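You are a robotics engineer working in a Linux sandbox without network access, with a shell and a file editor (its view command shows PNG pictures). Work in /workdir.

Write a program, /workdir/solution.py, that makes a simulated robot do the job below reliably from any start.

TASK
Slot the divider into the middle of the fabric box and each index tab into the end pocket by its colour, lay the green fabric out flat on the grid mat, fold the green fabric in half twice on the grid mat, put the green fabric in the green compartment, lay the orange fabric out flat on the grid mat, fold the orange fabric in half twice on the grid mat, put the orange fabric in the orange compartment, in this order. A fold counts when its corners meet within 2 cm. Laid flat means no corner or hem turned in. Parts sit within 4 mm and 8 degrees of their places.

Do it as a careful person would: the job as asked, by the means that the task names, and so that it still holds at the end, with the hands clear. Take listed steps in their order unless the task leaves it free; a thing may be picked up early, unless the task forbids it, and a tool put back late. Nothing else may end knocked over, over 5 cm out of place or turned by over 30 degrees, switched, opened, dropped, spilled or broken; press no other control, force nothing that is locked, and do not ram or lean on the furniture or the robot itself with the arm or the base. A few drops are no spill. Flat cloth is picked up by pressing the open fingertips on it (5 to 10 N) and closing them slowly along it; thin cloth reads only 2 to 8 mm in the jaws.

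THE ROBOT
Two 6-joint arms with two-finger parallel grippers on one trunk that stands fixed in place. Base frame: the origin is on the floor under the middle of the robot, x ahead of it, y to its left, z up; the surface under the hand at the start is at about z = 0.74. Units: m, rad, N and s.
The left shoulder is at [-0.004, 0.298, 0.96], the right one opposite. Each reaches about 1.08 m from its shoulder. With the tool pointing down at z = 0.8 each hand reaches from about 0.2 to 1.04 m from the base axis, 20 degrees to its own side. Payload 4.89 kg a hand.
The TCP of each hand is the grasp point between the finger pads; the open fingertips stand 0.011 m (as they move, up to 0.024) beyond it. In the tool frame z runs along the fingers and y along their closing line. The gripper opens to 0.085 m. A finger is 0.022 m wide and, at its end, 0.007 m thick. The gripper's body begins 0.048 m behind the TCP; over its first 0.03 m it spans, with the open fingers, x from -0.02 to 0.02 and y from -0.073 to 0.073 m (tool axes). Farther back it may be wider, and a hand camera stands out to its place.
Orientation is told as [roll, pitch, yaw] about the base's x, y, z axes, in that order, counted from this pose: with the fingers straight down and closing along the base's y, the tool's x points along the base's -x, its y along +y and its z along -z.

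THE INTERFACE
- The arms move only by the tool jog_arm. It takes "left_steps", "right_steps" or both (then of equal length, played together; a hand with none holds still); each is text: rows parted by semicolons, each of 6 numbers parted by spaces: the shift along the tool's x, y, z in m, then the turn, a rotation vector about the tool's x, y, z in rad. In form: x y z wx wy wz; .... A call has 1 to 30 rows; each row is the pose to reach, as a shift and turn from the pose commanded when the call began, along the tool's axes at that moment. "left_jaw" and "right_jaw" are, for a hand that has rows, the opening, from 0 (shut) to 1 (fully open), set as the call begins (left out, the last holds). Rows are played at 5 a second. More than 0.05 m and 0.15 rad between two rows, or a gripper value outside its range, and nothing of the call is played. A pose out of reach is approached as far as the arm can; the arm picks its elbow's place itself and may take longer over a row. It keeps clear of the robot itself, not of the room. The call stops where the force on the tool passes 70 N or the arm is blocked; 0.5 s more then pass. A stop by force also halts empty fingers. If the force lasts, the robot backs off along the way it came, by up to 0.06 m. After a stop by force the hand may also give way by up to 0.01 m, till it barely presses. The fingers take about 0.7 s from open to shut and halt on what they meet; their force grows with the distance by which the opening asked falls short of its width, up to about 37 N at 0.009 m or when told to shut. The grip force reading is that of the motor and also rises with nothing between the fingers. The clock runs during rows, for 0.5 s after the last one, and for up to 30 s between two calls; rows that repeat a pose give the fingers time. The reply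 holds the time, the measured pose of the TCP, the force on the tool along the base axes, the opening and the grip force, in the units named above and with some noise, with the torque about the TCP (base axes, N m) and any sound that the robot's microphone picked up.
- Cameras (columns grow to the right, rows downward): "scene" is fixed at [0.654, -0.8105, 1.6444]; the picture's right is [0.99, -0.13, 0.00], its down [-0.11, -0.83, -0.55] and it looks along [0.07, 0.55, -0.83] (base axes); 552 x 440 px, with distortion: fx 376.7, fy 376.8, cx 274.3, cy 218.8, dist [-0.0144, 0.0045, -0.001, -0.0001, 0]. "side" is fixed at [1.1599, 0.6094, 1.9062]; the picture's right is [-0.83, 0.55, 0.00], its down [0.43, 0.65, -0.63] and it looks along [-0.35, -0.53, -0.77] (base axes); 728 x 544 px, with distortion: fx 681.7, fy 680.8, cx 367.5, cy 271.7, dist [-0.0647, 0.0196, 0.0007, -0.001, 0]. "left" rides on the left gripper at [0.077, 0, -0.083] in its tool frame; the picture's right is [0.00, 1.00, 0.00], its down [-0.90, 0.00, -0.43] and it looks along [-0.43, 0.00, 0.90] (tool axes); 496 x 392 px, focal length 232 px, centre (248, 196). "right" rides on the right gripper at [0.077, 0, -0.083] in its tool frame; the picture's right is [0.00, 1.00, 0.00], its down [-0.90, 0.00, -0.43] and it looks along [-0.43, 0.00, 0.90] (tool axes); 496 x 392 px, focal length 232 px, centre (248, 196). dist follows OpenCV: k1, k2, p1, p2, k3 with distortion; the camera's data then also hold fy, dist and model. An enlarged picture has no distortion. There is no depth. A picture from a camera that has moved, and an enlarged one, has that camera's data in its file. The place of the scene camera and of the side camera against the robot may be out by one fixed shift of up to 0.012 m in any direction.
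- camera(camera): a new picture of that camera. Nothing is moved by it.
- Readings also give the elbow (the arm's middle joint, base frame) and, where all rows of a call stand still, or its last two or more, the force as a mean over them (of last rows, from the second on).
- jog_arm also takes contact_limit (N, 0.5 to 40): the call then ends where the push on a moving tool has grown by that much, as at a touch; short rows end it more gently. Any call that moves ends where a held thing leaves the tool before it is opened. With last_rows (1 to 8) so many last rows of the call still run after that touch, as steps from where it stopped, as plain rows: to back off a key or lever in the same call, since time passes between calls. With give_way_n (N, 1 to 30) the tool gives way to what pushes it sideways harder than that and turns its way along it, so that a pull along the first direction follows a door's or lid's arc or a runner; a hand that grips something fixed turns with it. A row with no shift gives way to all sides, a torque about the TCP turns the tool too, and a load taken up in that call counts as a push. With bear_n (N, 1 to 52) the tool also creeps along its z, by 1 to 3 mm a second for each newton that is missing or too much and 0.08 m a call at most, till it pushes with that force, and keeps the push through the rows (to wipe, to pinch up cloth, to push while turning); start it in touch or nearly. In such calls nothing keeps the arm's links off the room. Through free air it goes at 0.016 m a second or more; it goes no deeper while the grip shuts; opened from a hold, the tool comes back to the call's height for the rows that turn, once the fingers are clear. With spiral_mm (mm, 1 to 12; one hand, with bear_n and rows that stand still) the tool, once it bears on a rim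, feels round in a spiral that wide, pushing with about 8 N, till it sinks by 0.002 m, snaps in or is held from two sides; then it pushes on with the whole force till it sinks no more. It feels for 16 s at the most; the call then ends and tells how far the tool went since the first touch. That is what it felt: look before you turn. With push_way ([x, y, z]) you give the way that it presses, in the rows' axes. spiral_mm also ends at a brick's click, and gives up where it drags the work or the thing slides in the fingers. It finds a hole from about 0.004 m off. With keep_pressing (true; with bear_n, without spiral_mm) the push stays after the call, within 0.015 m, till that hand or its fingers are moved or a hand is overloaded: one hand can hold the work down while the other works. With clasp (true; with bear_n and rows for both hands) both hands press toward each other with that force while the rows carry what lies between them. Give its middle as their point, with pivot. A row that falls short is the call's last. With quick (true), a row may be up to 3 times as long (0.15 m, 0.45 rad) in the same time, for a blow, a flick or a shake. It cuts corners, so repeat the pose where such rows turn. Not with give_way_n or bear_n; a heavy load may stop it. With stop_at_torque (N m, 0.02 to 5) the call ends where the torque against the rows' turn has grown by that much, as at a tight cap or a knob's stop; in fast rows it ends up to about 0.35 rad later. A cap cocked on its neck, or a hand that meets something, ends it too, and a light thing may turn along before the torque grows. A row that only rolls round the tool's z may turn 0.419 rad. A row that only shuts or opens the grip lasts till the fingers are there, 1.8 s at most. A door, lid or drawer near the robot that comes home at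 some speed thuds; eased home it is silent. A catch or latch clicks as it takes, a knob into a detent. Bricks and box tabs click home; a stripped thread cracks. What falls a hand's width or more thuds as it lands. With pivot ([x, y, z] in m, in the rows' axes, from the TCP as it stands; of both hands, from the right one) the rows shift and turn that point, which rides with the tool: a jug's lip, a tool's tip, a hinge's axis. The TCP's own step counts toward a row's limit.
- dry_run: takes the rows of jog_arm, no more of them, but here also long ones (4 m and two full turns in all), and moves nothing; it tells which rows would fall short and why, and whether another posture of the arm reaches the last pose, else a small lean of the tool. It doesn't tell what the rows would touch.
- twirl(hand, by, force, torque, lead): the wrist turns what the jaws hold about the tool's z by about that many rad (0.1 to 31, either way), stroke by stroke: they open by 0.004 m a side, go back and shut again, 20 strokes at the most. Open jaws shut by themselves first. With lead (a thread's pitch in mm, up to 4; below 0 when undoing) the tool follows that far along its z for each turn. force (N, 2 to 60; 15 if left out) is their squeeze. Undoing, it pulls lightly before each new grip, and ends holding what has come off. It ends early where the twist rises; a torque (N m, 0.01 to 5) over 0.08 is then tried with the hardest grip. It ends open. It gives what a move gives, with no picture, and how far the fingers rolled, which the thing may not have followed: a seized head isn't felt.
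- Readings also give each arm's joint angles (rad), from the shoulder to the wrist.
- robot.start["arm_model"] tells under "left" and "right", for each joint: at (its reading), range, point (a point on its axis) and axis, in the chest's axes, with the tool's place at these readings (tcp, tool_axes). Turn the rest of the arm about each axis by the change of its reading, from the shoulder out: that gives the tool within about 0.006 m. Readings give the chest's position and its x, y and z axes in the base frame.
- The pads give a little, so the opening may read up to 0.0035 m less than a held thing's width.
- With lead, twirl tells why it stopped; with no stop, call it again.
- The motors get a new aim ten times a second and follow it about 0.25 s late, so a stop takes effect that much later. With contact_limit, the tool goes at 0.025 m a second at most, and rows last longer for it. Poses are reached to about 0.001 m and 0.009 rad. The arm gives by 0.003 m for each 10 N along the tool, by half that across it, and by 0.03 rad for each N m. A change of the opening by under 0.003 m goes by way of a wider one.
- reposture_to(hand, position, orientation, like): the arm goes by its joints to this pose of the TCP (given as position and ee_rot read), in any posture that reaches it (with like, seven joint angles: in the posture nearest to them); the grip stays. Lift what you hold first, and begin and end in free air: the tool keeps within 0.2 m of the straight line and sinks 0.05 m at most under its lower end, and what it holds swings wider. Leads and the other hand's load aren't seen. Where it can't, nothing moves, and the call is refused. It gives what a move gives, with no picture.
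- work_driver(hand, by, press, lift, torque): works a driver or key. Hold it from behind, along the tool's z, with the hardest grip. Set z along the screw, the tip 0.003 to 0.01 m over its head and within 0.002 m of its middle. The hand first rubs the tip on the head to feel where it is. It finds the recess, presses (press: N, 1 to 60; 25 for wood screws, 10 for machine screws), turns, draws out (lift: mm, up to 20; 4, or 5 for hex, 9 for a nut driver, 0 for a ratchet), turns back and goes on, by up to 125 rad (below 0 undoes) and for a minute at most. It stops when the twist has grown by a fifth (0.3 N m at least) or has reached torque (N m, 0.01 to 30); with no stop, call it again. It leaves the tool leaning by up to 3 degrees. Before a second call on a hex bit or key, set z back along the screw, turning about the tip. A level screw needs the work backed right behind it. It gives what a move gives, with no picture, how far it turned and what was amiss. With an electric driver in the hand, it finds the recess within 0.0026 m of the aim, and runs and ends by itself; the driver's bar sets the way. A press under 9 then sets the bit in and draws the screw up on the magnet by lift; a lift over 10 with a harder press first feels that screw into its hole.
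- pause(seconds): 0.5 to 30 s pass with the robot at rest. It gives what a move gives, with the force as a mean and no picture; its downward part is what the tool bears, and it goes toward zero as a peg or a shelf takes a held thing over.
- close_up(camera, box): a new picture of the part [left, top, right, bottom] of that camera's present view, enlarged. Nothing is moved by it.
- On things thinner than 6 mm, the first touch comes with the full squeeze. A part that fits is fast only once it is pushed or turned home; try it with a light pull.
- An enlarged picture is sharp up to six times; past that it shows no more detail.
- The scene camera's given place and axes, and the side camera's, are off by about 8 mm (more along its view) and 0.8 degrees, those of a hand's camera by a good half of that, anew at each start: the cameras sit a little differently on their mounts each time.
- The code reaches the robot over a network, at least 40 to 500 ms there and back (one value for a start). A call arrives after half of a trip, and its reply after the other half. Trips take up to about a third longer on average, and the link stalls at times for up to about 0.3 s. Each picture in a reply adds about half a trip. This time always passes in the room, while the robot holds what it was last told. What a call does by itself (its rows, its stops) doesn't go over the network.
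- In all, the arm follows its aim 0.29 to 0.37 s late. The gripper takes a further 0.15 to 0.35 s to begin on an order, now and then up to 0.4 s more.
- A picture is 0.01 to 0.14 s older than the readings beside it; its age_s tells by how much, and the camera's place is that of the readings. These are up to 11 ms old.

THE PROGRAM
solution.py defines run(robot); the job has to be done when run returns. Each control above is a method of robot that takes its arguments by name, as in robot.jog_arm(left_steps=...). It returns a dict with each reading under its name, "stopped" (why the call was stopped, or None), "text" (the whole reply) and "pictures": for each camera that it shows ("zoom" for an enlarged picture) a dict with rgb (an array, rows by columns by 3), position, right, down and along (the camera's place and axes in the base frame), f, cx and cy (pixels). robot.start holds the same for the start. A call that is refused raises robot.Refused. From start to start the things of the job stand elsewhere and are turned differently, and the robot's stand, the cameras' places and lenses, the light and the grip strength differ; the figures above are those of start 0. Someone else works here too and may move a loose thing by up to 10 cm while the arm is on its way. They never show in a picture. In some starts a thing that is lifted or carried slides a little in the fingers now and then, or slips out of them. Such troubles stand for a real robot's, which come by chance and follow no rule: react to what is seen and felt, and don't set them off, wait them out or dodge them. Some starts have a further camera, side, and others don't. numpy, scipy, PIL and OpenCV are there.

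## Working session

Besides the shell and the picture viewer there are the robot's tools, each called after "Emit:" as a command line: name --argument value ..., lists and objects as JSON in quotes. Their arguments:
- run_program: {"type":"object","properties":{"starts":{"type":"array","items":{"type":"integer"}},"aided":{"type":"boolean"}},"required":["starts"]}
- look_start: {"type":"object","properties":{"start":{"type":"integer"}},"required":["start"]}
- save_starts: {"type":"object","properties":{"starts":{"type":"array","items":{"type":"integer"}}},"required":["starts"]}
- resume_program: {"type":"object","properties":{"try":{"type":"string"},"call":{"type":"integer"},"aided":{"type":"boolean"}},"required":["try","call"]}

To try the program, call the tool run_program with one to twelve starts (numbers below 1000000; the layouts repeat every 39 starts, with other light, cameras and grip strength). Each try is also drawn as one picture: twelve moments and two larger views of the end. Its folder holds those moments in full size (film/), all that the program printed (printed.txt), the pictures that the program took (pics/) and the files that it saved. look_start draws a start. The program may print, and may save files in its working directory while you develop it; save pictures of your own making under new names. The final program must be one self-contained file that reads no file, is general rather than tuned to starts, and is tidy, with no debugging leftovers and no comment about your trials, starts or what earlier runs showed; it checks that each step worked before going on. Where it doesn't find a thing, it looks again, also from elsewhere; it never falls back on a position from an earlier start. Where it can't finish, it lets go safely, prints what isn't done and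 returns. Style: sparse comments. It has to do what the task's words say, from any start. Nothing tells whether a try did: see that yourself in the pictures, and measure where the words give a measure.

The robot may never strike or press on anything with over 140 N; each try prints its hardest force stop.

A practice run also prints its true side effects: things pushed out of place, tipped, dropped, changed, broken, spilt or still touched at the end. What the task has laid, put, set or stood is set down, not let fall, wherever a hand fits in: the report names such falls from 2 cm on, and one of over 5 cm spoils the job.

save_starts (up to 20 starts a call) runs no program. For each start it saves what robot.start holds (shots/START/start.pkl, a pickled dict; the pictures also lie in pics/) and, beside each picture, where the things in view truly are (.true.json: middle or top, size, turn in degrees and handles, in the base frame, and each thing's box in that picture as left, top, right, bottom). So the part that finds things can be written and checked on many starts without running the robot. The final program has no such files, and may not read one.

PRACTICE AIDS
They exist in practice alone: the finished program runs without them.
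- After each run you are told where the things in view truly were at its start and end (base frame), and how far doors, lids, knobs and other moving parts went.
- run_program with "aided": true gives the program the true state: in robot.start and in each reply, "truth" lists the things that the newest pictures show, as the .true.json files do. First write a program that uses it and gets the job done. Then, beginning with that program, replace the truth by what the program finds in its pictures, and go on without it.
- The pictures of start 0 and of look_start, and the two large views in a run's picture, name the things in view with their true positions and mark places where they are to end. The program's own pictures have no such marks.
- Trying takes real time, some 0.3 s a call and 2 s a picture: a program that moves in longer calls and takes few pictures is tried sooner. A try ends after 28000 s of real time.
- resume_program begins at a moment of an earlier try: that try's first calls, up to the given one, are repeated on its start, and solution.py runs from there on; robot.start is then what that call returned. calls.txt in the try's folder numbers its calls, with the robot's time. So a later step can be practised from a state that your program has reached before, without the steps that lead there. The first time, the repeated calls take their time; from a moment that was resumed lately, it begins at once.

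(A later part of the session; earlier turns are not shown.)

```bash
cd /workdir && cat src/40_fabric.py
```

```text
# ---------------------------------------------------------------- handling the fabrics

PLEAT = 0.034
HOLDING = 0.00055
DRAW = 0.045
BACK = 0.012
OPENINGS = (0.036, 0.05, 0.059, 0.066, 0.072, 0.077)
ROCK = 0.03
ASTRIDE = False
WIDEST = 0.06


class Grip:
    """One hand's pinch: the fingers close along 'inward', which points to the bulk of the cloth."""

    def __init__(self, arm, point, inward, side, tilt=0.0):
        self.arm, self.point, self.inward, self.side, self.tilt = arm, point, inward, side, tilt
        self.table, self.roll = point[2], 0.0

    def start(self):
        self.roll = 0.0
        return self.pose(self.point, self.inward)

    def pose(self, point, inward, draw=0.0, spare=1.0):
        """The fingertips at a point, leant out no more than the reach asks; None if that does not help."""
        out, down = self.arm.outward(point), point[2] < self.table + 0.04
        axis = inward * np.sign(np.cross(out, inward)[2]) if down else np.cross(UP, out)
        for lean in (0.0, 0.08, 0.16, 0.25, 0.35) + (() if down else (0.5, 0.65, 0.8)):
            R = turn(-axis * lean) @ leaning(self.side * inward) @ turn([0.0, self.tilt, 0.0])
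            p = point - R @ [-0.009 * np.clip(R[2, 0] / 0.2, -1, 1), 0, FINGERTIP]
            beyond = (0.06 * UP + 0.012 * out if down else 0.025 * out) - draw * inward * (inward @ out < 0)
            q = self.arm.solve(p + spare * beyond, R, any_roll=True)
            if q is not None:
                self.roll += wrap(q[5] - self.roll)
                return p, turn(self.arm.forward(q)[3][5] * (np.clip(self.roll, -2.85, 2.85) - self.roll)) @ R
        return None


class Course:
    """The way on which two hands lift a sheet and lay it down, so that it trails behind them; 'end' is their last place."""

    def __init__(self, grips, end, lead, hang, square, brink=None):
        left, right = (grips[hand].point for hand in HANDS)
        self.span, self.end, self.lead, self.hang, self.brink = norm(left - right), end, lead, hang, brink
        self.start = Frame.flat((left + right) / 2, bearing(left - right) - np.pi / 2)
        self.inwards = {hand: grips[hand].inward @ self.start.R for hand in HANDS}
        if square:
            self.inwards = {hand: unit(np.round(way * 0.6) + 0.1 * way) for hand, way in self.inwards.items()}

    def station(self, frame):
        left = min(self.span / 2, SIDE / 2 - MARGIN)
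        return {hand: (frame.place([0, v, 0]), frame.R @ self.inwards[hand]) for hand, v in zip(HANDS, (left, left - self.span))}

    def before_end(self, *steps):
        return [self.station(self.end.nudged([-self.lead * s, 0, z, 0, 0, 0])) for s, z in steps]

    def rising(self, height):
        shift, swing = self.end.place([-self.lead * 0.6 * self.hang, 0, 0]) - self.start.p, rotvec(self.start.R.T @ self.end.R)
        return [self.station(Frame(self.start.p + s * shift + z * height * UP, self.start.R @ turn(s * swing)))
                for s, z in ((0.1, 0.45), (0.4, 0.8), (0.7, 0.95), (1.0, 1.0))]

    def sinking(self):
        hang = self.hang
        if self.brink:
            return self.before_end((self.brink + 0.04, hang + 0.03), (self.brink + 0.04, 0.08), (self.brink - 0.06, 0.055), (0.03, 0.042))
        return self.before_end((1.15 * hang + 0.035, hang + 0.03), (1.15 * hang + 0.01, hang - 0.01), (0.5 * hang, 0.55 * hang), (0.03, 0.042))

    def landing(self, draw):
        return [{hand: place + (draw,) for hand, place in self.before_end((-BACK, 0.026))[0].items()}]

    def checkpoints(self, draw=0.0):
        return self.rising(self.hang + 0.06)[:2] + self.sinking()[::3] + self.landing(draw)


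class Fabric:
    """Spreads one fabric on the mat, folds it and puts it away."""

    def __init__(self, cell, colour):
        self.cell, self.body, self.eyes, self.mat, self.colour = cell, cell.body, cell.eyes, cell.mat, colour
        self.held, self.left_at = {}, [self.mat.p]

    def on_mat(self, u, v, angle=0.0):
        return self.mat.nudged([u, v, 0, 0, 0, angle])

    def tip(self, hand):
        p, R = self.body.pose(hand)
        return p + FINGERTIP * R[:, 2]

    def look_down(self, near, points, slant=0.0):
        pose = self.eyes.aimed('right', near, 0.1 * self.body.arms['right'].outward(near) + slant - UP, 0.42, self.mat.R[:, 1])
        self.body.travel({'right': pose, 'left': self.cell.park('left')}, {hand: FULL_OPEN for hand in HANDS})
        return self.eyes.look('right', points, 0.03, tag='slant' if np.any(slant) else 'survey')

    def survey(self, near):
        """The fabric from above, with its relief; looks again, and elsewhere, till all of it is in the picture."""
        for attempt in range(4):
            near = at_height(near, self.mat.p[2])
            view = self.look_down(near, near + rectangle(0.15, 0.17, 0.05)[0] @ self.mat.R.T)
            try:
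                cloth = Cloth(view, self.colour, near + 0.002 * UP, free=self.cell.free)
            except Trouble:
                near = self.cell.find_heap(self.colour)
                continue
            if cloth.seen.mean() > 0.98 or attempt >= 2:
                cloth.add_relief([view] + [self.look_down(near, cloth.edge, 0.28 * way) for way in self.mat.R.T[1::-1]], self.mat)
                return cloth
            near = cloth.middle
        raise Trouble('the %s fabric is not in view' % self.colour)

    def rate(self, grips, stations):
        """How well these grips can be taken and carried through the stations; None if they cannot."""
        score, trial = 0.0, {hand: copy.copy(grip) for hand, grip in grips.items()}
        for station in [None] + stations:
            poses = {hand: grip.pose(*station[hand]) if station else grip.start() for hand, grip in trial.items()}
            if None in poses.values() or not all(self.cell.clear(*pose) for pose in poses.values()):
                return None
            room = self.body.room(poses) if len(poses) == 2 else 1.0
            if room < 0.012:
                return None
            score += min(room, 0.06) - 0.3 * sum(1 + R[2, 2] for _, R in poses.values())
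            score -= sum(0.003 * abs(grip.roll) + 0.2 * max(abs(grip.roll) - 2.7, 0) for grip in trial.values())
        return score

    def choose(self, wanted, plan, tilts=(0.0,)):
        """The best grips for a dict of hand: (point, inward), judged there and at the stations that plan(grips) gives."""
        middle = np.mean([point for point, _ in wanted.values()], axis=0)
        for tilt in tilts:
            options = []
            for sides in itertools.product((1, -1), repeat=len(wanted)):
                grips = {}
                for side, (hand, (point, inward)) in zip(sides, wanted.items()):
                    away = -np.sign((point - middle) @ leaning(side * inward)[:, 0])
                    grips[hand] = Grip(self.body.arms[hand], at_height(point, self.mat.p[2]), inward, side, tilt * away)
                score = self.rate(grips, plan(grips))
                if score is not None:
                    options.append((score, grips))
            if options:
                return max(options, key=lambda option: option[0])[1]
        return None

    def pinch(self, grips, opening=PLEAT):
        """Presses the open fingertips on the cloth, closes them and lifts a little; puts it back if a hand is empty."""
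        if grips is None:
            raise Trouble('the %s fabric is out of reach' % self.colour)
        body = self.body
        poses = {hand: grip.start() for hand, grip in grips.items()}
        body.travel({hand: raised(pose, 0.06) for hand, pose in poses.items()}, {hand: opening for hand in grips})
        self.held = dict(grips)
        body.sweep({hand: [raised(pose, 0.004)] for hand, pose in poses.items()}, 0.12)
        body.stay(grips, 4, bear_n=7)
        body.stay(grips, 5, 0.0, bear_n=7)
        note('closed', *['%.1f' % (1000 * body.width(h)) for h in grips])
        if self.holds():
            body.sweep({hand: [raised(body.pose(hand), 0.025)] for hand in grips}, 0.1)
        note('pinched', [(h, body.width(h), body.now[h + '_gripper_force']) for h in grips])
        if not self.holds():
            body.sweep({hand: [raised(pose, 0.003)] for hand, pose in poses.items()}, 0.1)
            self.part(0.05)
            raise Trouble('the pinch missed the %s fabric' % self.colour)

    def holds(self):
        return all(self.body.width(hand) > HOLDING for hand in self.held)

    def check_hold(self):
        if not self.holds():
            raise Trouble('the %s fabric is not in the fingers' % self.colour)

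    def carry(self, stations, speed=0.2, **options):
        """Takes the held points through stations, each a dict of hand: (point, inward)."""
        routes = {hand: [grip.pose(*s[hand]) or grip.pose(*s[hand], spare=0.0) for s in stations] for hand, grip in self.held.items()}
        if any(pose is None for route in routes.values() for pose in route):
            raise Trouble('the way with the %s fabric is out of reach' % self.colour)
        stopped = self.body.sweep(routes, speed, **options)
        for hand, grip in self.held.items():
            grip.point, grip.inward = stations[-1][hand][:2]
        self.check_hold()
        if stopped:
            raise Trouble(stopped)

    def part(self, widest, draw=0.6, spread=0.0):
        """Opens the pressed fingers step by step while the hands draw outward, so that the inner fingers push nothing back."""
        body = self.body
        body.stay(self.held, 3, bear_n=10)
        middle = np.mean([self.tip(hand) for hand in self.held], axis=0)
        for opening in OPENINGS:
            step = opening - max(body.jaws[hand] for hand in self.held)
            if step < 0.004 or opening > widest:
                continue
            paths = {}
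            for hand, grip in self.held.items():
                p, R = body.pose(hand)
                shift = -draw * step * grip.side * level(R[:, 1]) + spread * level(self.tip(hand) - middle)
                shift *= body.arms[hand].solve(p + shift, R, 0.05) is not None and self.cell.clear(p + shift, R, opening)
                paths[hand] = [(p + s * shift, R) for s in (0.1, 0.45, 0.8, 1.0)]
            body.play(paths, dict.fromkeys(paths, opening), bear_n=10)
        note('parted', *['%s %.0f' % (body.force(h).round(0), 1000 * body.width(h)) for h in self.held])
        self.peek('parted')
        self.let_go(body.jaws[next(iter(self.held))], 0)

    def land(self, way):
        """Sets the held edge down so that it points ahead, and stretches the pleats out."""
        body = self.body
        body.sweep({hand: [(body.pose(hand)[0] - way * BACK - 0.023 * UP, body.pose(hand)[1])] for hand in self.held}, 0.1)
        self.part(WIDEST, 0.75, 0.0015)

    def smooth(self, flaw):
        """Pins the cloth inside a flaw with one finger and sweeps the flaw out with the other."""
        body, opening = self.body, flaw.astride * ASTRIDE
        point = flaw.foot + flaw.outward * (opening / 2 if opening else -0.007)
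        for hand in ('right', 'left'):
            grips = self.choose({hand: (point, -flaw.outward)}, lambda _: [{hand: (at_height(point, self.mat.p[2]) + 0.04 * flaw.outward, -flaw.outward)}])
            if grips:
                p, R = grips[hand].start()
                tip, rock = p + FINGERTIP * R[:, 2], turn(np.cross(flaw.outward, UP) * (0.0 if opening else ROCK))
                pose = tip + rock @ (p - tip), rock @ R
                body.travel({**{h: self.cell.park(h) for h in HANDS}, hand: raised(pose, 0.05)}, {hand: opening})
                self.held = grips
                body.sweep({hand: [raised(pose, 0.004)]}, 0.12)
                self.peek('before')
                self.part(opening + 0.04 if opening else FULL_OPEN)
                return [(point, point + flaw.outward * opening / 2, point + 0.077 * flaw.outward, bool(opening))]
        return []

    def slide(self, cloth):
        """Draws the flat fabric to the middle of the mat by its leading edge."""
        body, shift = self.body, at_height(self.mat.p - cloth.middle, 0.0)
        way = unit(shift)
        lead = min(cloth.edge, key=lambda point: -unit(point - cloth.middle) @ way)
        point, across = at_height(lead - 0.032 * way, self.mat.p[2]), np.cross(UP, way)
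        grips = self.choose({'right': (point, across)}, lambda _: [{'right': (point + shift, across)}])
        if grips:
            pose = grips['right'].start()
            body.travel({'right': raised(pose, 0.05)}, {'right': 0.02})
            self.held = grips
            body.sweep({'right': [raised(pose, 0.004)]}, 0.12)
            body.stay(grips, 3, bear_n=7)
            body.move('right', body.pose('right')[0] + shift, speed=0.06, bear_n=7)
            self.let_go(0.02, 0)
            mark([(point, point, point + shift, True)], 'strokes')

    def overhang(self, cloth):
        return (np.abs(self.mat.local(cloth.edge)[:, :2]) - MAT / 2).max()

    def iron(self, cloth):
        done = []
        for flaw in cloth.flaws():
            if len(done) < 3 and (flaw.size > 0.008 or not done) and all(norm(flaw.foot - stroke[0]) > 0.07 for stroke in done):
                note('flaw', self.mat.local(flaw.foot)[:2].round(2), '%.0f %.0f' % (1000 * flaw.size, 1000 * flaw.astride))
                done += self.smooth(flaw)
        mark(done, 'strokes')

    def let_go(self, opening=0.03, rows=3):
        body = self.body
        if rows:
            body.stay(self.held, rows, opening)
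        poses = {hand: body.pose(hand) for hand in self.held}
        body.sweep({hand: [(p - 0.06 * R[:, 2], R)] for hand, (p, R) in poses.items()}, 0.15, {hand: opening for hand in poses})
        self.left_at, self.held = [self.tip(hand) for hand in self.held], {}

    def set_down(self):
        """Lays whatever is still held on the mat and opens the fingers."""
        body = self.body
        empty = [hand for hand in self.held if not HOLDING < body.width(hand) < 0.02]
        self.left_at = [self.tip(hand) for hand in self.held] or self.left_at
        self.held = {hand: grip for hand, grip in self.held.items() if hand not in empty}
        if empty:
            body.sweep({hand: [raised(body.pose(hand), 0.05)] for hand in empty}, jaws={hand: PLEAT for hand in empty})
        if not self.held:
            return
        if len(self.held) == 1:
            body.travel({hand: self.cell.park(hand) for hand in HANDS if hand not in self.held})
        middle = np.mean([self.tip(hand) for hand in self.held], axis=0)
        goals = self.mat.place([[-0.08, 0.08, max(middle[2] - self.mat.p[2], 0.05)], [-0.08, -0.04 * (len(self.held) == 1), 0.012]])
        body.sweep({hand: [(body.pose(hand)[0] + goal - middle, body.pose(hand)[1]) for goal in goals] for hand in self.held}, 0.15)
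        self.let_go()

    def tauten(self, most):
        """Draws the hands apart till the cloth pulls; gives how far they have parted."""
        p, R = self.body.pose('right')
        away = level(self.tip('right') - self.tip('left'))
        self.body.play({'right': [(p + away * s, R) for s in np.arange(0.004, max(most, 0.01), 0.004)]}, contact_limit=2.0)
        self.check_hold()
        note('taut %.3f %.3f %.1f' % (norm(self.tip('right') - self.tip('left')), norm(self.body.pose('right')[0] - p), (self.body.force('left') - self.body.force('right')) @ away / 2))
        return (self.body.pose('right')[0] - p) @ away

    def lay_out(self, grips, course):
        """Hangs the fabric from both hands, taut, and lays it down."""
        self.pinch(grips)
        course.span -= 0.008
        self.carry(course.rising(0.3), ease=True)
        course.span += self.tauten(0.35 - course.span) - 0.005
        self.carry(course.sinking()[:1], ease=True)
        self.carry(course.sinking()[1:] + course.landing(DRAW), 0.14)
        self.land(course.lead * course.end.R[:, 0])

    def hang_out(self, spots):
        """Hangs the fabric from the right hand by its best spot, and trails it across the mat."""
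        station = lambda u, v, z: {'right': (self.mat.place([u, v, z]), self.mat.R[:, 1])}
        for spot in sorted(spots, key=lambda spot: -spot.merit):
            grips = self.choose({'right': (spot.point, spot.closing)}, lambda _: [station(-0.05, -0.1, 0.0)])
            if grips:
                break
        note('hang', self.mat.local(spot.point)[:2].round(2), '%.2f' % spot.merit, spot.corner)
        mark([(spot.point, spot.closing)])
        self.pinch(grips)
        grip = self.held['right']
        self.carry([{'right': (grip.point + 0.25 * UP, grip.inward)}, station(-0.05, 0.0, 0.38)], ease=True)
        self.carry([station(-0.06, 0.17, 0.34)], ease=True)
        self.carry([station(-0.06, 0.16, 0.28), station(-0.05, -0.06, 0.06), station(-0.05, -0.11, 0.026)], 0.15)
        self.land(-self.mat.R[:, 1])

    def plan_lay(self, cloth, spots):
        """The grips and the course for the most promising pair of spots that the hands can take."""
        arm, pairs = self.body.arms['left'], []
        squareness = np.interp(cloth.area, [0.03, 0.05], [0.3, 1.0])
        for left in spots:
            if Grip(arm, left.point, left.closing, 1).start() is None:
                continue
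            for right in spots:
                span, line = norm(left.point - right.point), unit(left.point - right.point)
                if span < 0.105 or line @ self.mat.R[:, 1] < -0.15:
                    continue
                ahead = np.array([line[1], -line[0], 0.0])
                side = np.sign((left.bulk + right.bulk + 10 * (cloth.middle - left.point)) @ ahead) or 1.0
                beyond = ((left.point - cloth.edge[::10]) @ ahead * side).max()
                aligned = min(spot.bulk @ unit(side * ahead - sign * line * spot.corner) for spot, sign in ((left, 1), (right, -1)))
                shared = beyond < 0.05 and max(cloth.share_hem(left, right), squareness * (aligned > 0.9))
                score = left.merit + right.merit + min(span, 0.22) * (2.0 + 2.0 * shared) - 0.3 * (span > 0.27)
                score += 0.08 * shared * sum(abs(spot.closing @ line) < 0.5 for spot in (left, right))
                score += 0.15 * (side < 0 and cloth.area > 0.046)
                pairs.append((score - 6 * squareness * max(beyond - 0.04, 0), left, right, shared > 0, -side if beyond < 0.06 else -1.0))
        tried = []
        for score, left, right, shared, lead in sorted(pairs, key=lambda pair: -pair[0]):
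            points, line = np.array([left.point, right.point]), unit(left.point - right.point)
            if sum(np.abs(points - other).max() < 0.03 for other in tried) >= 4:
                continue
            if len(tried) > 60:
                break
            tried.append(points)
            span = norm(points[0] - points[1])
            aside = shared * (left.corner - right.corner) * max(SIDE / 2 - MARGIN - span / 2, 0)
            end = (self.on_mat(0.0, 0.0, 0.08) if lead < 0 else self.on_mat(-0.015, 0.015, 0.18)).nudged([lead * (SIDE / 2 - DEPTH - 0.03), aside, 0, 0, 0, 0])
            brink = self.mat.local(end.p)[0] + 0.2 + 0.02 if lead > 0 else None
            course = lambda grips: Course(grips, end, lead, SIDE - (DEPTH + PLEAT / 2 if shared else DEPTH), shared, brink)
            wanted = {hand: (spot.point, spot.closing * np.sign(spot.closing @ (spot.bulk - 0.3 * sign * line)))
                      for hand, spot, sign in zip(HANDS, (left, right), (1, -1))}
            grips = self.choose(wanted, lambda grips: course(grips).checkpoints(0.6 * DRAW), (0.0, 0.2, 0.38))
            if grips:
                note('pair', '%.2f/%.2f n%d' % (score, max(p[0] for p in pairs), len(tried)), 'hem' * bool(shared), lead, 't%.1f' % abs(grips['left'].tilt),
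                     *['%s%s%.2f' % (self.mat.local(s.point)[:2].round(2), 'C' if s.corner else 'd' if s.closing is s.bulk else 'e', s.merit) for s in (left, right)])
                mark([(s.point, s.closing) for s in (left, right)])
                return grips, course(grips)
        return None

    def spread(self, cloth, tries=40):
        idle = ironed = 0
        for k in range(tries + 1):
            note('cloth %.4f' % cloth.area, ['%s %.2f %.0f' % (self.mat.local(c.tip)[:2].round(2), c.merit, 1000 * c.missing) for c in cloth.corners])
            if cloth.area > 0.045:
                note('misfit', (np.r_[cloth.misfit(SIDE, SIDE), cloth.peak()] * 1000).round(), 'FLAT' * bool(cloth.is_flat()))
            if cloth.is_flat() and self.overhang(cloth) < 0.004:
                return cloth
            if k == tries or self.body.now['time'] > TIME_LIMIT:
                raise Trouble('the %s fabric does not lie flat' % self.colour)
            self.diag = cloth.area > 0.038
            if cloth.is_square() and ironed < 3 + cloth.is_flat():
                (self.slide if cloth.is_flat() else self.iron)(cloth)
                cloth, ironed = self.survey((cloth.middle + self.mat.p) / 2), ironed + 1
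                continue
            used = lambda spot: any(norm(spot.point - point) < 0.05 for point in self.left_at)
            spots = [spot._replace(merit=spot.merit - 0.1 * used(spot) + self.cell.chance.uniform(0, 0.05)) for spot in cloth.spots()]
            plan = self.plan_lay(cloth, spots) if idle < 3 else None
            try:
                if plan:
                    self.lay_out(*plan)
                else:
                    self.hang_out(spots)
            except Trouble as trouble:
                note(trouble)
                self.set_down()
            before, cloth = cloth, self.survey(self.mat.place([-0.02, 0.0, 0.0]) if self.mat.local(self.left_at[0])[1] > -0.2 else cloth.middle)
            idle, ironed = 0 if not plan or cloth.area > 0.047 else idle + (cloth.area < before.area + 0.003), 0

    def halve(self, cloth, hands, end, lead, opening=PLEAT, aside=0.0):
        """Lifts the fabric by its middle line, so that the halves hang together, and lays them down as one."""
        corners = cloth.quad()[0]
        sides = [corners[k + 1] - corners[k] + corners[k - 2] - corners[k - 1] for k in (0, 1)]
        along, across = (side / 2 for side in sorted(sides, key=lambda side: -abs(side @ end.R[:, 0])))
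        inward, across = unit(along) * np.sign(along @ end.R[:, 0]), across * np.sign(across @ end.R[:, 1])
        hang, reach = (norm(along) - opening) / 2, (norm(across) / 2 - 0.014) * (len(hands) - 1)
        lanes = dict(zip(hands, (reach, -reach)))
        points = {hand: corners.mean(0) + (v + aside) * unit(across) for hand, v in lanes.items()}
        stations = [{hand: (end.place([lead * (hang / 2 - opening / 4 - s), 1.012 * v, z]), end.R[:, 0]) for hand, v in lanes.items()}
                    for s, z in ((1.15 * hang + 0.035, hang + 0.03), (1.15 * hang + 0.01, hang - 0.01), (0.5 * hang, 0.55 * hang), (0.03, 0.042), (0.0, 0.006))]
        grips = self.choose({hand: (point, inward) for hand, point in points.items()}, lambda _: stations[::4], (0.0, 0.2))
        mark([(point, inward) for point in points.values()])
        self.pinch(grips, opening)
        self.carry([{hand: (grip.point + (hang + 0.025) * UP, inward) for hand, grip in grips.items()}], 0.12)
        self.carry(stations[:1], ease=True)
        if len(hands) == 1:
            self.cell.snapshot('strip')
        self.carry(stations[1:], 0.1)
        self.let_go()
        return self.survey(end.p)

    def fold(self, cloth, lane):
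        """Folds the flat fabric twice, so that the packet lies in a lane with its last fold toward the box."""
        strip = self.halve(cloth, HANDS, self.on_mat(-0.02, 0.0, 0.1), -1)
        note('fold', (np.r_[strip.misfit(SIDE, SIDE / 2), strip.peak()] * 1000).round(), strip.is_folded(SIDE, SIDE / 2))
        packet = self.halve(strip, ['right'], self.on_mat(lane, 0.02, np.pi / 2), 1, GATHER, ASIDE)
        note('fold', (np.r_[packet.misfit(SIDE / 2, SIDE / 2), packet.peak()] * 1000).round(), packet.is_folded(SIDE / 2, SIDE / 2))
        return packet

    def stow(self, packet, floor):
        """Takes the packet by its last fold and draws it over the wall onto a floor, along that frame's second axis."""
        corners = packet.quad()[0]
        sides = (corners + np.roll(corners, 1, 0)) / 2
        spine = max(sides, key=lambda point: point @ floor.R[:, 1])
        inward = unit(sides.mean(0) - spine)
        stations = [{'left': (floor.place([0, s, z]), -floor.R[:, 1])}
                    for s, z in ((-0.14, OVER - 0.015), (-0.11, OVER), (-0.06, OVER), (0.0, 0.03 + 0.25 * OVER), (0.03, 0.022), (0.044, 0.008))]
        self.body.travel({'right': self.cell.park('right')})
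        mark([(spine + 0.012 * inward, inward)])
        self.pinch(self.choose({'left': (spine + 0.012 * inward, inward)}, lambda _: stations[1:2]), 0.036)
        self.carry(stations[:3], 0.1)
        self.cell.snapshot('packet')
        self.carry(stations[3:], 0.08)
        self.let_go(0.022)

    def peek(self, tag):
        if self.diag:
            for hand in self.held:
                self.eyes.look(hand, [self.tip(hand)], 0.06, tag=tag)
```

```bash
cd /workdir && cat src/35_cell.py src/dev.py
```

```text
# ---------------------------------------------------------------- the table

class Cell:
    """The robot, and what it has seen on the table."""

    def __init__(self, robot):
        self.body = Body(robot)
        self.eyes = Eyes(self.body)
        self.chance = np.random.default_rng(0)
        self.mat = self.box = self.brink = None
        self.parts, self.racks = {}, {}

    def park(self, hand):
        return at_height(self.body.arms[hand].base + [0.44, -0.3 if hand == 'left' else -0.08, 0], TABLE_GUESS + 0.31), TOOL_DOWN

    def viewpoint(self, hand, target, swing, tilt, distance, roll=0.0):
        """The pose from which a hand's camera looks outward and down at a target."""
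        ahead = turn(swing * UP) @ self.body.arms[hand].outward(target)
        return self.eyes.aimed(hand, target, ahead * np.sin(tilt) - UP * np.cos(tilt), distance, turn(roll * UP) @ np.cross(UP, ahead))

    def view_of(self, target, swing, tilt, distance, roll=0.0, size=None):
        """A picture of a target by the right hand, from as near the given direction as it can get."""
        for less, more in ((1.0, 0.0), (0.7, 0.1), (0.4, 0.2), (0.0, 0.3)):
            poses = {'right': self.viewpoint('right', target, swing * less, tilt + more, distance, roll * less), 'left': self.park('left')}
            if self.body.room(poses) > 0.03:
                self.body.travel(poses, dict.fromkeys(HANDS, FULL_OPEN))
                return self.eyes.look('right', size and [target], size)
        raise Trouble('a place is out of sight')

    def touch(self, point):
        """The height of the table at a point, by feel."""
        body, (p, R) = self.body, (at_height(point, TABLE_GUESS + FINGERTIP), leaning(np.cross(UP, self.body.arms['right'].outward(point))))
        body.travel({'right': (p + 0.07 * UP, R)}, {'right': 0.02})
        body.move('right', p + 0.012 * UP, R, 0.12)
        for _ in range(4):
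            body.stay(['right'], 7, bear_n=6)
            if body.force('right')[2] > 4:
                height = body.pose('right')[0][2] - FINGERTIP
                body.move('right', p + 0.07 * UP, R)
                return height
        raise Trouble('the table was not felt')

    def find_mat(self):
        """Finds the mat, and by it the colour casts of the cameras and the seat of the right one."""
        eyes, mat = self.eyes, spot_mat(self.eyes.first.values())
        for y in (0.0, -0.3, 0.2, None):
            if mat:
                break
            if y is None:
                raise Trouble('the mat was not found')
            mat = spot_mat([self.view_of(np.array([0.7, y, TABLE_GUESS]), 0.0, 0.3, 0.5)] + [eyes.look(camera) for camera in eyes.fixed])
        table = self.touch(mat.p)
        note('table %.4f' % table)
        views = [self.view_of(mat.p, 0.0, 0.09, 0.42)]
        mat = spot_mat(views) or mat
        mat.p[2] = table
        eyes.white['right'] = views[0].white = table_white(views[0], mat)
        eyes.white['left'] = table_white(eyes.look('left'), mat)
        if any(eyes.white[hand] is None for hand in HANDS):
            raise Trouble('the table round the mat was not seen')
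        views += [self.view_of(mat.p, *way) for way in ((1.05, 0.26, 0.33, -2.45), (-1.2, 0.26, 0.36, 2.6), (0.0, 0.44, 0.34, 2.6))]
        self.mat, eyes.seats['right'] = calibrate(views, mat)
        self.brink = table_edge(views, self.mat)
        note('mat', self.mat.p, np.degrees(bearing(self.mat.R[:, 0])), eyes.seats['right'], self.brink, eyes.white)

    def overview(self, attempt=0):
        """Two wide views of the table; further attempts look farther round the mat."""
        u, v = ((0.06, -0.03), (0.1, -0.25), (0.08, 0.2), (-0.1, -0.1))[attempt % 4]
        return [self.view_of(self.mat.place([u, v, 0]), swing, 0.5, 0.5) for swing in (0.6, -0.6)]

    def scene(self, but=None, hands=False):
        """The solid things, each as a shape and a frame."""
        things = [(BOX, self.box)] if self.box and but != 'box' else []
        things += [(PARTS[name], frame) for name, frame in self.parts.items() if name != but]
        return things + [(hand_shape(self.body.width(hand)), Frame(*self.body.pose(hand))) for hand in HANDS if hands]

    def spot_box(self, views):
        """Looks for the box in these views, first where it last was; what is in it moves along."""
        for frame in ([self.box] if self.box else []) + spot_box(views, self.mat.p[2]):
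            frame, share = fit(views, BOX, frame, (0.02, 0.001, 0.003, 0.05), (0.02, 0.01, 0.005, 0.0025, 0.0015), self.scene('box'))
            note('box', frame.p, np.degrees(bearing(frame.R[:, 0])).round(1), '%.2f' % share)
            if share > 0.4:
                self.move_box(frame)
                return True
        return False

    def move_box(self, frame):
        for name, part in self.parts.items():
            if self.box and (np.abs(self.box.local(part.p)) < BOX.high + 0.002).all():
                self.parts[name] = frame.holding(self.box.relative(part))
        self.box = frame

    def find_box(self, views=()):
        if not self.spot_box(views) and not any(self.spot_box(self.overview(attempt)) for attempt in (2, 0, 1)):
            raise Trouble('the box was not found')

    def find_heap(self, colour):
        """Roughly where a fabric lies."""
        chart = Chart(self.mat.p + 0.01 * UP, (0.4, 0.65), 0.004, bearing(self.mat.R[:, 0]))
        for attempt in (1, 0, 3):
            for view in self.overview(attempt):
                mask = (chart.draw(view, dyed(view, colour)) > 0.4) & self.free(chart.points)
                for blob in blobs(morph(morph(mask, cv2.MORPH_CLOSE, 3), cv2.MORPH_OPEN, 4), 250):
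                    if 0.2 < mask[blob].mean() < 0.97:
                        return chart.points[blob].mean(0)
        raise Trouble('the %s fabric was not found' % colour)

    def free(self, points):
        """Where a fabric may lie: on the mat's side of the box, and off the rack."""
        free = self.box.local(points)[..., 1] * np.sign(self.box.local(self.mat.p)[1]) > BOX.high[1] + 0.003
        for name, frame in self.racks.items():
            free &= (np.abs(frame.local(points)[..., :2]) > RACKS[name].high[:2]).any(-1)
        return free

    def clear(self, p, R, opening=0.034, but=None):
        """Whether a hand at this pose keeps off the solid things, and with all but its fingers off the table."""
        fingers = [[0, k * (opening / 2 + out), z, r] for k in (1, -1) for out, z, r in ((0.012, -0.03, 0.018), (0.002, -0.006, 0.011), (0.002, 0.009, 0.011))]
        balls = np.vstack([Arm.HAND[1:], [0, 0, -0.15, 0.05], fingers])
        centres, radii = p + balls[:, :3] @ R.T, balls[:, 3]
        if (centres[:-6, 2] - radii[:-6]).min() < self.mat.p[2] + 0.004:
            return False
        things = self.scene(but) + [(RACKS[name], frame) for name, frame in self.racks.items()]
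        return all((shape.distance(frame.local(centres)) > radii + 0.002).all() for shape, frame in things)

import os, pickle, time, sys, traceback
START=int(os.getcwd().split('start')[-1].split('_')[0]) if 'start' in os.getcwd() else 0
np.set_printoptions(precision=4,suppress=True,linewidth=200)
LOG=[]; T0=time.time(); BODY=[]
def note(*a):
    with open('notes.txt','a') as f: print('[%d %.0f #%d]'%(BODY[0].robot._n if BODY else 0,BODY[0].now['time'] if BODY else 0,len(LOG)),*a,file=f)
_init=Body.__init__
TRUTH=[None]
class Spy:
    def __init__(s,r): s.r=r
    def __getattr__(s,k):
        f=getattr(s.r,k)
        if k not in('camera','close_up'): return f
        def g(**a):
            x=f(**a); TRUTH[0]=x.get('truth'); return x
        return g
def init(s,r): _init(s,Spy(r)); BODY[:]=[s]
Body.__init__=init
_look=Eyes.look
def look(self,camera,points=None,margin=0.02,tag=''):
    v=_look(self,camera,points,margin); d=dict(v.__dict__); d['known']={}; f=sys._getframe(1)
    while f.f_code.co_name in('view_of','<listcomp>','look_down'): f=f.f_back
    LOG.append(dict(truth=TRUTH[0],tag=tag or f.f_code.co_name,cam=camera,view=d,colour=getattr(f.f_locals.get('self'),'colour',None),name=f.f_locals.get('name'),pic=dict(rgb=v.rgb),read={k:x for k,x in self.body.now.items() if k not in('pictures','text')}))
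    v.index=len(LOG)-1
    return v
Eyes.look=look
_fit=fit
def fit(views,shape,frame,spread,reaches,others=()):
    r=_fit(views,shape,frame,spread,reaches,others); nm=lambda s:([k for k in PARTS if PARTS[k] is s]+['box']*(s is BOX)+[s.bounds])[0]
    if views and hasattr(views[-1],'index'): LOG[views[-1].index].setdefault('fits',[]).append(dict(views=[(v.index,v.p,v.R) for v in views],shape=nm(shape),guess=frame.pose,spread=spread,reaches=reaches,others=[(nm(s),f.pose) for s,f in others],got=r[0].pose,share=r[1]))
    return r
def savelog(): pickle.dump(LOG,open('log.pkl','wb'))
def thing(tr,name):
    for t in tr or []:
        if t['name']==name: return t
def mark(x,key='grips'):
    for e in LOG[::-1]:
        if e['tag']=='survey': e[key]=x; break
_play=Body.play
def play(self,paths,jaws=None,**o):
    r=_play(self,paths,jaws,**o)
    for h,pa in paths.items():
        p,R=self.pose(h); dp=norm(p-pa[-1][0]); dr=norm(rotvec(R.T@pa[-1][1]))
        if 'contact_limit' not in o and (r or ((dp>0.008 or dr>0.04) and 'bear_n' not in o)): note('OFF',h,'%.4f %.3f'%(dp,dr),r)
    return r
Body.play=play
```

```bash
cd /workdir && cat src/38_fitter.py
```

```text
# ---------------------------------------------------------------- fitting the divider and the tabs

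NAMES = {'brown': 'divider', 'green': 'green index tab', 'orange': 'orange index tab'}
SEATS = {'brown': (0.0, 0.0, 0.006), 'green': (-0.1775, 0.0, 0.022), 'orange': (0.1775, 0.0, 0.022)}
RIM = 0.05
Hold = collections.namedtuple('Hold', 'frame width flat')


def hold(fingers, closing, tip, width, flat=False):
    """The tool's frame in a part's frame, with the fingertips at a point; 'flat' is for a part that lies."""
    R = tool_frame(fingers, closing)
    return Hold(Frame(tip - np.interp(width, [0.02, 0.036, 0.052], [FINGERTIP, 0.0235, 0.021]) * R[:, 2], R), width, flat)


def holds(name):
    """The holds in which a part can be slotted in, the most upright first."""
    width, thick, top = PARTS[name].high * [2, 2, 1]
    leans = [(np.sin(lean), np.cos(lean)) for lean in np.radians(np.arange(0, 51, 5))]
    by_faces = [hold([k * s, 0, -c], [0, side, 0], [0.012 * k * s, 0, top - 0.021 + 0.011 * s], thick)
                for s, c in leans[:8] for k in ((1, -1) if s else (1,)) for side in (1, -1)]
    if name == 'brown':
        return by_faces
    by_edges = [hold([0, s, -c], [-1, 0, 0], [0, min(0.012 * s, 0.004), top - 0.018 + 0.011 * s], width) for s, c in leans]
    return by_edges + by_faces + [hold([0, 1, -1], [-1, 0, 0], [0, -0.0058, top - 0.017], width, True)]


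HOLDS = {name: holds(name) for name in PARTS}
ACROSS = [hold([0, 1, 0], [0, 0, side], [0.058 * k, 0.003, 0.022], 0.044, True) for k in (1, -1) for side in (1, -1)]


def alike(name, frame):
    """The frames in which a part looks the same."""
    frames = [frame] if name == 'brown' else [frame, frame.nudged([0, 0, PARTS[name].high[2], np.pi, 0, 0])]
    return [Frame(frame.p, R) for frame in frames for R in (frame.R, flipped(frame.R))]


class Fitter:
    """Takes the divider and the tabs to their seats in the box."""

    def __init__(self, cell):
        self.cell, self.body, self.eyes = cell, cell.body, cell.eyes
        self.racked, self.drawn = set(PARTS), np.zeros(2)
        self.held = None

    def tool(self, hand):
        return Frame(*self.body.pose(hand))

    def seats(self, name):
        return alike(name, self.cell.box.holding(Frame.flat(SEATS[name], np.pi / 2)))[:2]

    def is_seated(self, name):
        middle = PARTS[name].middle
        return any(norm(seat.place(middle) - frame.place(middle)) < 0.005 and norm(rotvec(seat.R.T @ frame.R)) < 0.14
                   for seat in self.seats(name) for frame in alike(name, self.cell.parts[name]))

    def refit(self, views, name, frame, spread):
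        """A resting part's frame, and how sure that is."""
        others = self.cell.scene(name, hands=len(views) == 1) + [(RACKS[name], frame)] * int(name in self.racked and frame.R[2, 2] > 0.9)
        frame, share = fit(views, PARTS[name], frame, spread, np.geomspace(max(spread[0], 0.003), 0.001, 4), others)
        return settled(PARTS[name], frame), share

    def record(self, name, frame):
        """Notes where a part is; while it is in the rack, the rack's empty slots move along."""
        racks = self.cell.racks
        self.cell.parts[name] = frame
        if name in self.racked:
            if name in racks and name == min(self.racked):
                frame = max(alike(name, frame)[:2], key=lambda frame: frame.R[:, 0] @ racks[name].R[:, 0])
                racks.update({slot: frame.holding(racks[name].relative(racks[slot])) for slot in set(racks) - self.racked})
            racks[name] = frame

    def inspect(self, name, near):
        """Looks at a place from two sides; notes the part, and its neighbours in the rack, if it is there."""
        near = at_height(near, self.cell.mat.p[2])
        views = [self.cell.view_of(near + 0.025 * UP, swing, 0.75, 0.3, size=0.13) for swing in (0.6, -0.6)]
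        found = set()
        for part in [name] + sorted(self.racked - {name}) * (name in self.racked):
            guesses = spot_part(views, part, near, 0.16) + [seat for seat in self.seats(part)[:1] if norm(seat.p - near) < 0.1]
            fits = [self.refit(views, part, frame, (0.008, 0.006, 0.1, 0.15)) for frame in guesses]
            frame, share = max(fits, key=lambda option: option[1], default=(None, 0.0))
            note('inspect', part, [round(s, 2) for _, s in fits], frame and (frame.place(PARTS[part].middle), np.degrees(bearing(frame.R[:, 0])).round(1), frame.R[2].round(2)))
            if share > 0.55:
                self.record(part, frame)
                found.add(part)
        return name in found

    def locate(self, name, views=()):
        cell, tried = self.cell, []
        if name in cell.parts and self.inspect(name, cell.parts.pop(name).p):
            return
        for attempt in range(4):
            views = views if views and not attempt else cell.overview(attempt)
            for frame in spot_part(views, name, cell.mat.p, 0.5)[:3]:
                near = frame.place(PARTS[name].middle)
                if all(norm(near - place) > 0.07 for place in tried):
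                    tried.append(near)
                    if self.inspect(name, near):
                        return
        raise Trouble('the %s was not found' % NAMES[name])

    def reaches(self, hand, tool, rise, spare=0.004):
        arm = self.body.arms[hand]
        return all(arm.solve(tool.p + spare * arm.outward(tool.p) + z * UP, tool.R) is not None for z in (0.0, rise))

    def ways_to_take(self, hand, name, options, rise=0.025):
        for way, start in itertools.product(options, alike(name, self.cell.parts[name])):
            tool, lies = start.holding(way.frame), abs(start.R[2, 1]) > 0.7
            if way.flat == lies and tool.R[2, 2] < -0.5 and self.reaches(hand, tool, rise) and self.cell.clear(*tool.pose, way.width + 0.022, name):
                yield start, way

    def seat_for(self, hand, name, grip, like):
        """Of a part's two seats, the one in reach that takes the least turning; None if neither is in reach."""
        for seat in sorted(self.seats(name), key=lambda seat: -seat.R[:, 0] @ like.R[:, 0]):
            if self.reaches(hand, seat.holding(grip), RIM + 0.004 - SEATS[name][2]):
                return seat
        return None

    def take(self, hand, name, start, way):
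        """Looks once more from close by, then grips the part; gives the tool's frame in the part's."""
        body, tool = self.body, start.holding(way.frame)
        above = tool.p - 0.045 * tool.R[:, 2] + 0.025 * UP
        above = body.in_reach(hand, at_height(above, max(above[2], self.cell.mat.p[2] + 0.115)), tool.R)
        body.travel({hand: above, other(hand): self.cell.park(other(hand))}, {hand: way.width + 0.022})
        seen, share = self.refit([self.eyes.look(hand, start.place(PARTS[name].corners), 0.03)], name, start, (0.0015, 0.0005, 0.005, 0.02))
        note('last look', name, (1000 * start.local(seen.p)).round(1), '%.2f' % share)
        if share < 0.4:
            raise Trouble('the %s is no longer where it was' % NAMES[name])
        tool = seen.holding(way.frame)
        if way.flat:
            tool.p[2] += 0.002
        body.move(hand, tool.p - 0.032 * tool.R[:, 2], tool.R, 0.12)
        if body.move(hand, *tool.pose, 0.025, contact_limit=8):
            body.move(hand, *above, 0.1)
            raise Trouble('something is in the way of the fingers at the %s' % NAMES[name])
        body.settle(hand, *tool.pose)
        self.held = hand, name, way.width
        pressing = {'bear_n': 3} if way.flat else {}
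        if way.flat:
            body.stay([hand], 4, **pressing)
        body.stay([hand], 5, 0.0, **pressing)
        note('gripped', body.width(hand), body.force(hand), np.degrees(np.arccos(min(-tool.R[2, 2], 1))).round())
        self.check_hold()
        return seen.relative(self.tool(hand))

    def check_hold(self):
        hand, name, width = self.held
        if not max(width - 0.007, 0.001) < self.body.width(hand) < width + 0.004:
            raise Trouble('the %s is not in the fingers' % NAMES[name])

    def carry(self, route, speed=0.15):
        stopped = self.body.sweep({self.held[0]: route}, speed)
        self.cell.parts[self.held[1]] = Frame(self.tool(self.held[0]).p, np.eye(3))
        self.check_hold()
        if stopped:
            raise Trouble(stopped)

    def lift(self):
        """Draws the part straight up, then over its neighbours."""
        hand, name, _ = self.held
        p, R = self.body.pose(hand)
        self.racked.discard(name)
        self.carry([(p + 0.022 * UP, R)], 0.06)
        self.carry([self.body.in_reach(hand, p + 0.08 * UP, R)])

    def release(self):
        (hand, _, width), self.held = self.held, None
        self.body.stay([hand], 5, max(width, self.body.width(hand)) + 0.016)
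        p, R = self.body.pose(hand)
        self.body.sweep({hand: [(p - 0.03 * R[:, 2], R), self.body.in_reach(hand, p - 0.045 * R[:, 2] + 0.03 * UP, R)]}, 0.12)

    def set_down(self):
        """Lowers whatever is still held onto the mat and opens the fingers."""
        if self.held:
            body, (hand, name, _) = self.body, self.held
            p, R = body.pose(hand)
            if name not in self.racked and body.width(hand) > 0.001:
                over = self.cell.mat.place([0, 0.05, 0.11])
                body.move(hand, *body.in_reach(hand, at_height(p, max(p[2], over[2] + 0.04)), R))
                body.travel({hand: (over, R), other(hand): self.cell.park(other(hand))})
                body.move(hand, over - 0.1 * UP, R, 0.025, contact_limit=4)
                self.cell.parts[name] = Frame(over, R)
            self.release()

    def watch_from(self, hand, pose, target):
        """Where the free hand's camera sees the target crosswise to the view of the hand that holds it."""
        watcher, options = other(hand), []
        sight = level(target - Frame(*pose).holding(self.eyes.mounts[hand]).p)
        for swing, tilt in itertools.product(np.arange(-1.8, 1.9, 0.2), (0.9, 1.05)):
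            view = self.cell.viewpoint(watcher, target, swing, tilt, 0.33)
            if self.body.room({hand: pose, watcher: view}) > 0.05:
                across = abs(np.cross(level(view[1][:, 2]), sight)[2])
                options.append((min(across, 0.85) - 0.05 * abs(swing) - 0.1 * tilt, view))
        if not options:
            raise Trouble('the box is out of sight')
        return max(options, key=lambda option: option[0])[1]

    def gauge(self, hand, name, guess):
        """A part's frame against the box, from both hands' cameras; None if the box is no longer there."""
        cell, shape, views = self.cell, PARTS[name], []
        around = np.vstack([guess.place(shape.corners), self.seats(name)[0].place(shape.corners)])
        others = cell.scene(name, hands=True)[1:]
        for camera in (hand, other(hand)):
            view = self.eyes.look(camera, around, 0.03 if name == 'brown' else 0.07)
            box, share = fit([view], BOX, cell.box, (0.004, 0.002, 0.006, 0.012), (0.008, 0.004, 0.002, 0.001), others + [(shape, guess)])
            note('register', camera, (1000 * cell.box.local(box.p)).round(1), '%.2f' % share)
            if share < 0.35:
                return None
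            if camera == hand:
                cell.move_box(box)
            view.move_to(cell.box.holding(box.relative(view)))
            views.append(view)
        for reach in (0.006, 0.02):
            frame, share = fit(views, shape, guess, (reach, reach, 10 * reach, 0.03), (reach, 0.6 * reach, 0.002, 0.001), others + [(BOX, cell.box)])
            note('gauge', (1000 * guess.local(frame.p)).round(1), np.degrees(rotvec(guess.R.T @ frame.R)).round(1), (1000 * cell.box.local(frame.p)).round(1), '%.2f' % share)
            if share > 0.5:
                return frame
        raise Trouble('the %s is not where it was expected' % NAMES[name])

    def hover(self, hand, name, grip):
        """Carries the part across the mat to just over its seat, with the other hand watching."""
        body, here = self.body, self.tool(hand)
        seat = self.seat_for(hand, name, grip, here.holding(grip.inverse()))
        if seat is None:
            raise Trouble('the seat of the %s is out of reach' % NAMES[name])
        over = raised(seat.holding(grip).pose, RIM - SEATS[name][2])
        body.travel({other(hand): self.watch_from(hand, over, seat.p + 0.04 * UP)})
        p, R = raised(over, 0.045)
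        self.carry([body.in_reach(hand, p, R), body.in_reach(hand, p - 0.027 * UP, R)])

    def lower(self, hand, tool, height, outward):
        """Lowers the part from a height over its seat till it meets something; gives the height that is left.

        A tab passes outside the wall's top, then follows the wall into its pocket."""
        way = [(np.interp(z, [0.006, 0.008, 0.018, 0.022], [0.002, -0.0008, -0.0008, 0.0]), height - z)
               for z in np.r_[0.002, 0.004, 0.006, 0.007, np.arange(0.008, 0.0161, 0.002), np.linspace(0.019, height - 0.0005, int(height / 0.003) - 5)]]
        self.body.settle(hand, tool.p + 0.002 * outward + height * UP, tool.R)
        left = height
        for limit in (5, 9):
            stopped = self.body.play({hand: [(tool.p + aside * outward + z * UP, tool.R) for aside, z in way if z < left]}, contact_limit=limit)
            left = self.body.pose(hand)[0][2] - tool.p[2]
            note('lower', (1000 * (self.body.pose(hand)[0] - tool.p) @ self.cell.box.R).round(1), self.body.force(hand), stopped and stopped[:160])
            self.check_hold()
            if left < 0.005:
                break
        return left

    def insert(self, hand, name, grip):
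        body, cell, height = self.body, self.cell, RIM + 0.003 - SEATS[name][2]
        self.hover(hand, name, grip)
        for attempt in range(7):
            part = self.gauge(hand, name, self.tool(hand).holding(grip.inverse()))
            self.check_hold()
            if part is None:
                if not cell.spot_box([self.eyes.look(other(hand))]):
                    raise Trouble('the box is no longer where it was')
                self.carry([body.in_reach(hand, *raised(body.pose(hand), 0.04))])
                self.hover(hand, name, grip)
                continue
            grip = part.relative(self.tool(hand))
            seat = max(self.seats(name), key=lambda seat: seat.R[:, 0] @ part.R[:, 0])
            tool = seat.nudged(np.r_[cell.chance.uniform(-0.001, 0.001, 2) * (attempt > 1), 0, 0, 0, 0]).holding(grip)
            if not self.reaches(hand, tool, height, -0.004):
                raise Trouble('the seat of the %s is out of reach' % NAMES[name])
            if self.lower(hand, tool, height, np.sign(SEATS[name][0]) * cell.box.R[:, 0]) < 0.012:
                self.release()
                cell.parts[name] = seat
                cell.parts[name] = self.gauge(hand, name, seat) or Frame(tool.p, seat.R)
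                return
            self.carry([raised(body.pose(hand), height + 0.004 - body.pose(hand)[0][2] + tool.p[2])], 0.06)
        raise Trouble('the %s does not go into its seat' % NAMES[name])

    def meeting(self, name, way):
        """A frame over the mat in which the left hand can take the part from the right, and its hold."""
        for yaw, tilt, k, second in itertools.product((0.0, 0.3, -0.3), (0.8, 0.6, 1.0), (1, -1), HOLDS[name][:2]):
            up, back = (turn(yaw * UP) @ turn([angle, 0, 0]) @ UP for angle in (-tilt, np.pi / 2 - tilt))
            frame = Frame(self.cell.mat.place([-0.05, 0.05 + 0.04 * k, 0.12]), np.column_stack([np.cross(up, back), -back, up]))
            poses = {'right': frame.holding(way.frame).pose, 'left': frame.holding(second.frame).pose}
            if self.body.room(poses) > -0.004 and self.seat_for('left', name, second.frame, frame):
                return frame, second
        return None

    def hand_over(self, name, grip, frame, way):
        body, tool = self.body, frame.holding(way.frame)
        body.travel({'right': frame.holding(grip).pose, 'left': (tool.p - 0.08 * tool.R[:, 2], tool.R)}, {'left': 0.03})
        body.settle('right', *frame.holding(grip).pose)
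        self.check_hold()
        seen, share = fit([self.eyes.look('left', frame.place(PARTS[name].corners), 0.03)], PARTS[name], frame, (0.004, 0.004, 0.03, 0.03),
                          (0.008, 0.004, 0.002), self.cell.scene(name, hands=True)[-2:])
        note('meeting', (1000 * frame.local(seen.p)).round(1), '%.2f' % share)
        tool = (seen if share > 0.4 else frame).holding(way.frame)
        body.move('left', tool.p - 0.035 * tool.R[:, 2], tool.R, 0.1)
        blocked = body.move('left', *tool.pose, 0.025, contact_limit=5)
        if not blocked:
            body.stay(['left'], 5, 0.0)
        note('handed', blocked, body.width('left'), body.force('left'))
        if blocked or abs(body.width('left') - way.width) > 0.004:
            body.move('left', tool.p - 0.08 * tool.R[:, 2], tool.R, 0.05, 0.03)
            raise Trouble('the left hand missed the %s' % NAMES[name])
        self.release()
        self.held = 'left', name, way.width
        body.travel({'right': self.cell.park('right')})
        self.carry([body.in_reach('left', self.cell.mat.place([0, 0.1, 0.15]), self.seat_for('left', name, way.frame, frame).holding(way.frame).R)])
        return way.frame

    def draw_rack(self):
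        """Slides the rack nearer by one of its parts, no more than brings them all into reach."""
        cell = self.cell
        middle = np.mean([frame.p for frame in cell.racks.values()], axis=0)
        out = self.body.arms['right'].outward(middle)
        moves = itertools.product(np.arange(0.008, 0.038 - self.drawn[0], 0.005), np.arange(-0.36, 0.37, 0.06))
        for shift, swing in sorted((move for move in moves if abs(move[1] + self.drawn[1]) < 0.37), key=lambda move: np.hypot(move[0], 0.1 * move[1])):
            move = Frame.flat(middle - shift * out, swing).holding(Frame.flat(-middle, 0.0))
            if all(any(self.reaches('right', move.holding(start).holding(way.frame), 0.025, 0.011) and self.seat_for('right', name, way.frame, start)
                       for way in HOLDS[name] if not way.flat for start in alike(name, cell.parts[name])[:2]) for name in self.racked):
                for name in sorted(self.racked):
                    for start, way in self.ways_to_take('right', name, HOLDS[name], 0.0):
                        note('draw', name, shift, swing)
                        self.take('right', name, start, way)
                        self.drawn += shift, swing
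                        self.body.move('right', *move.holding(self.tool('right')).pose, 0.02, contact_limit=12)
                        self.release()
                        return
        raise Trouble('the rack is out of reach')

    def attempt(self, name):
        for start, way in self.ways_to_take('right', name, HOLDS[name]):
            if self.seat_for('right', name, way.frame, start):
                grip = self.take('right', name, start, way)
                self.lift()
                return self.insert('right', name, grip)
        for start, way in self.ways_to_take('right', name, ACROSS if name == 'brown' else ()):
            if self.meeting(name, way):
                grip = self.take('right', name, start, way)
                self.lift()
                return self.insert('left', name, self.hand_over(name, grip, *self.meeting(name, way)))
        if name not in self.racked:
            raise Trouble('the %s cannot be gripped where it is' % NAMES[name])
        return self.draw_rack()

    def slot(self, name):
        cell, last = self.cell, None
        for attempt in range(7):
            if cell.box is None or isinstance(last, Trouble):
                views = cell.overview()
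                cell.find_box(views)
                self.locate(name, views)
            elif attempt or name not in cell.parts:
                self.locate(name)
            try:
                last = self.is_seated(name) or self.attempt(name)
            except Trouble as trouble:
                note('TROUBLE', trouble)
                last = trouble
                self.set_down()
            if last in (None, True) and self.is_seated(name):
                return
        raise last or Trouble('the %s does not sit in its seat' % NAMES[name])
```

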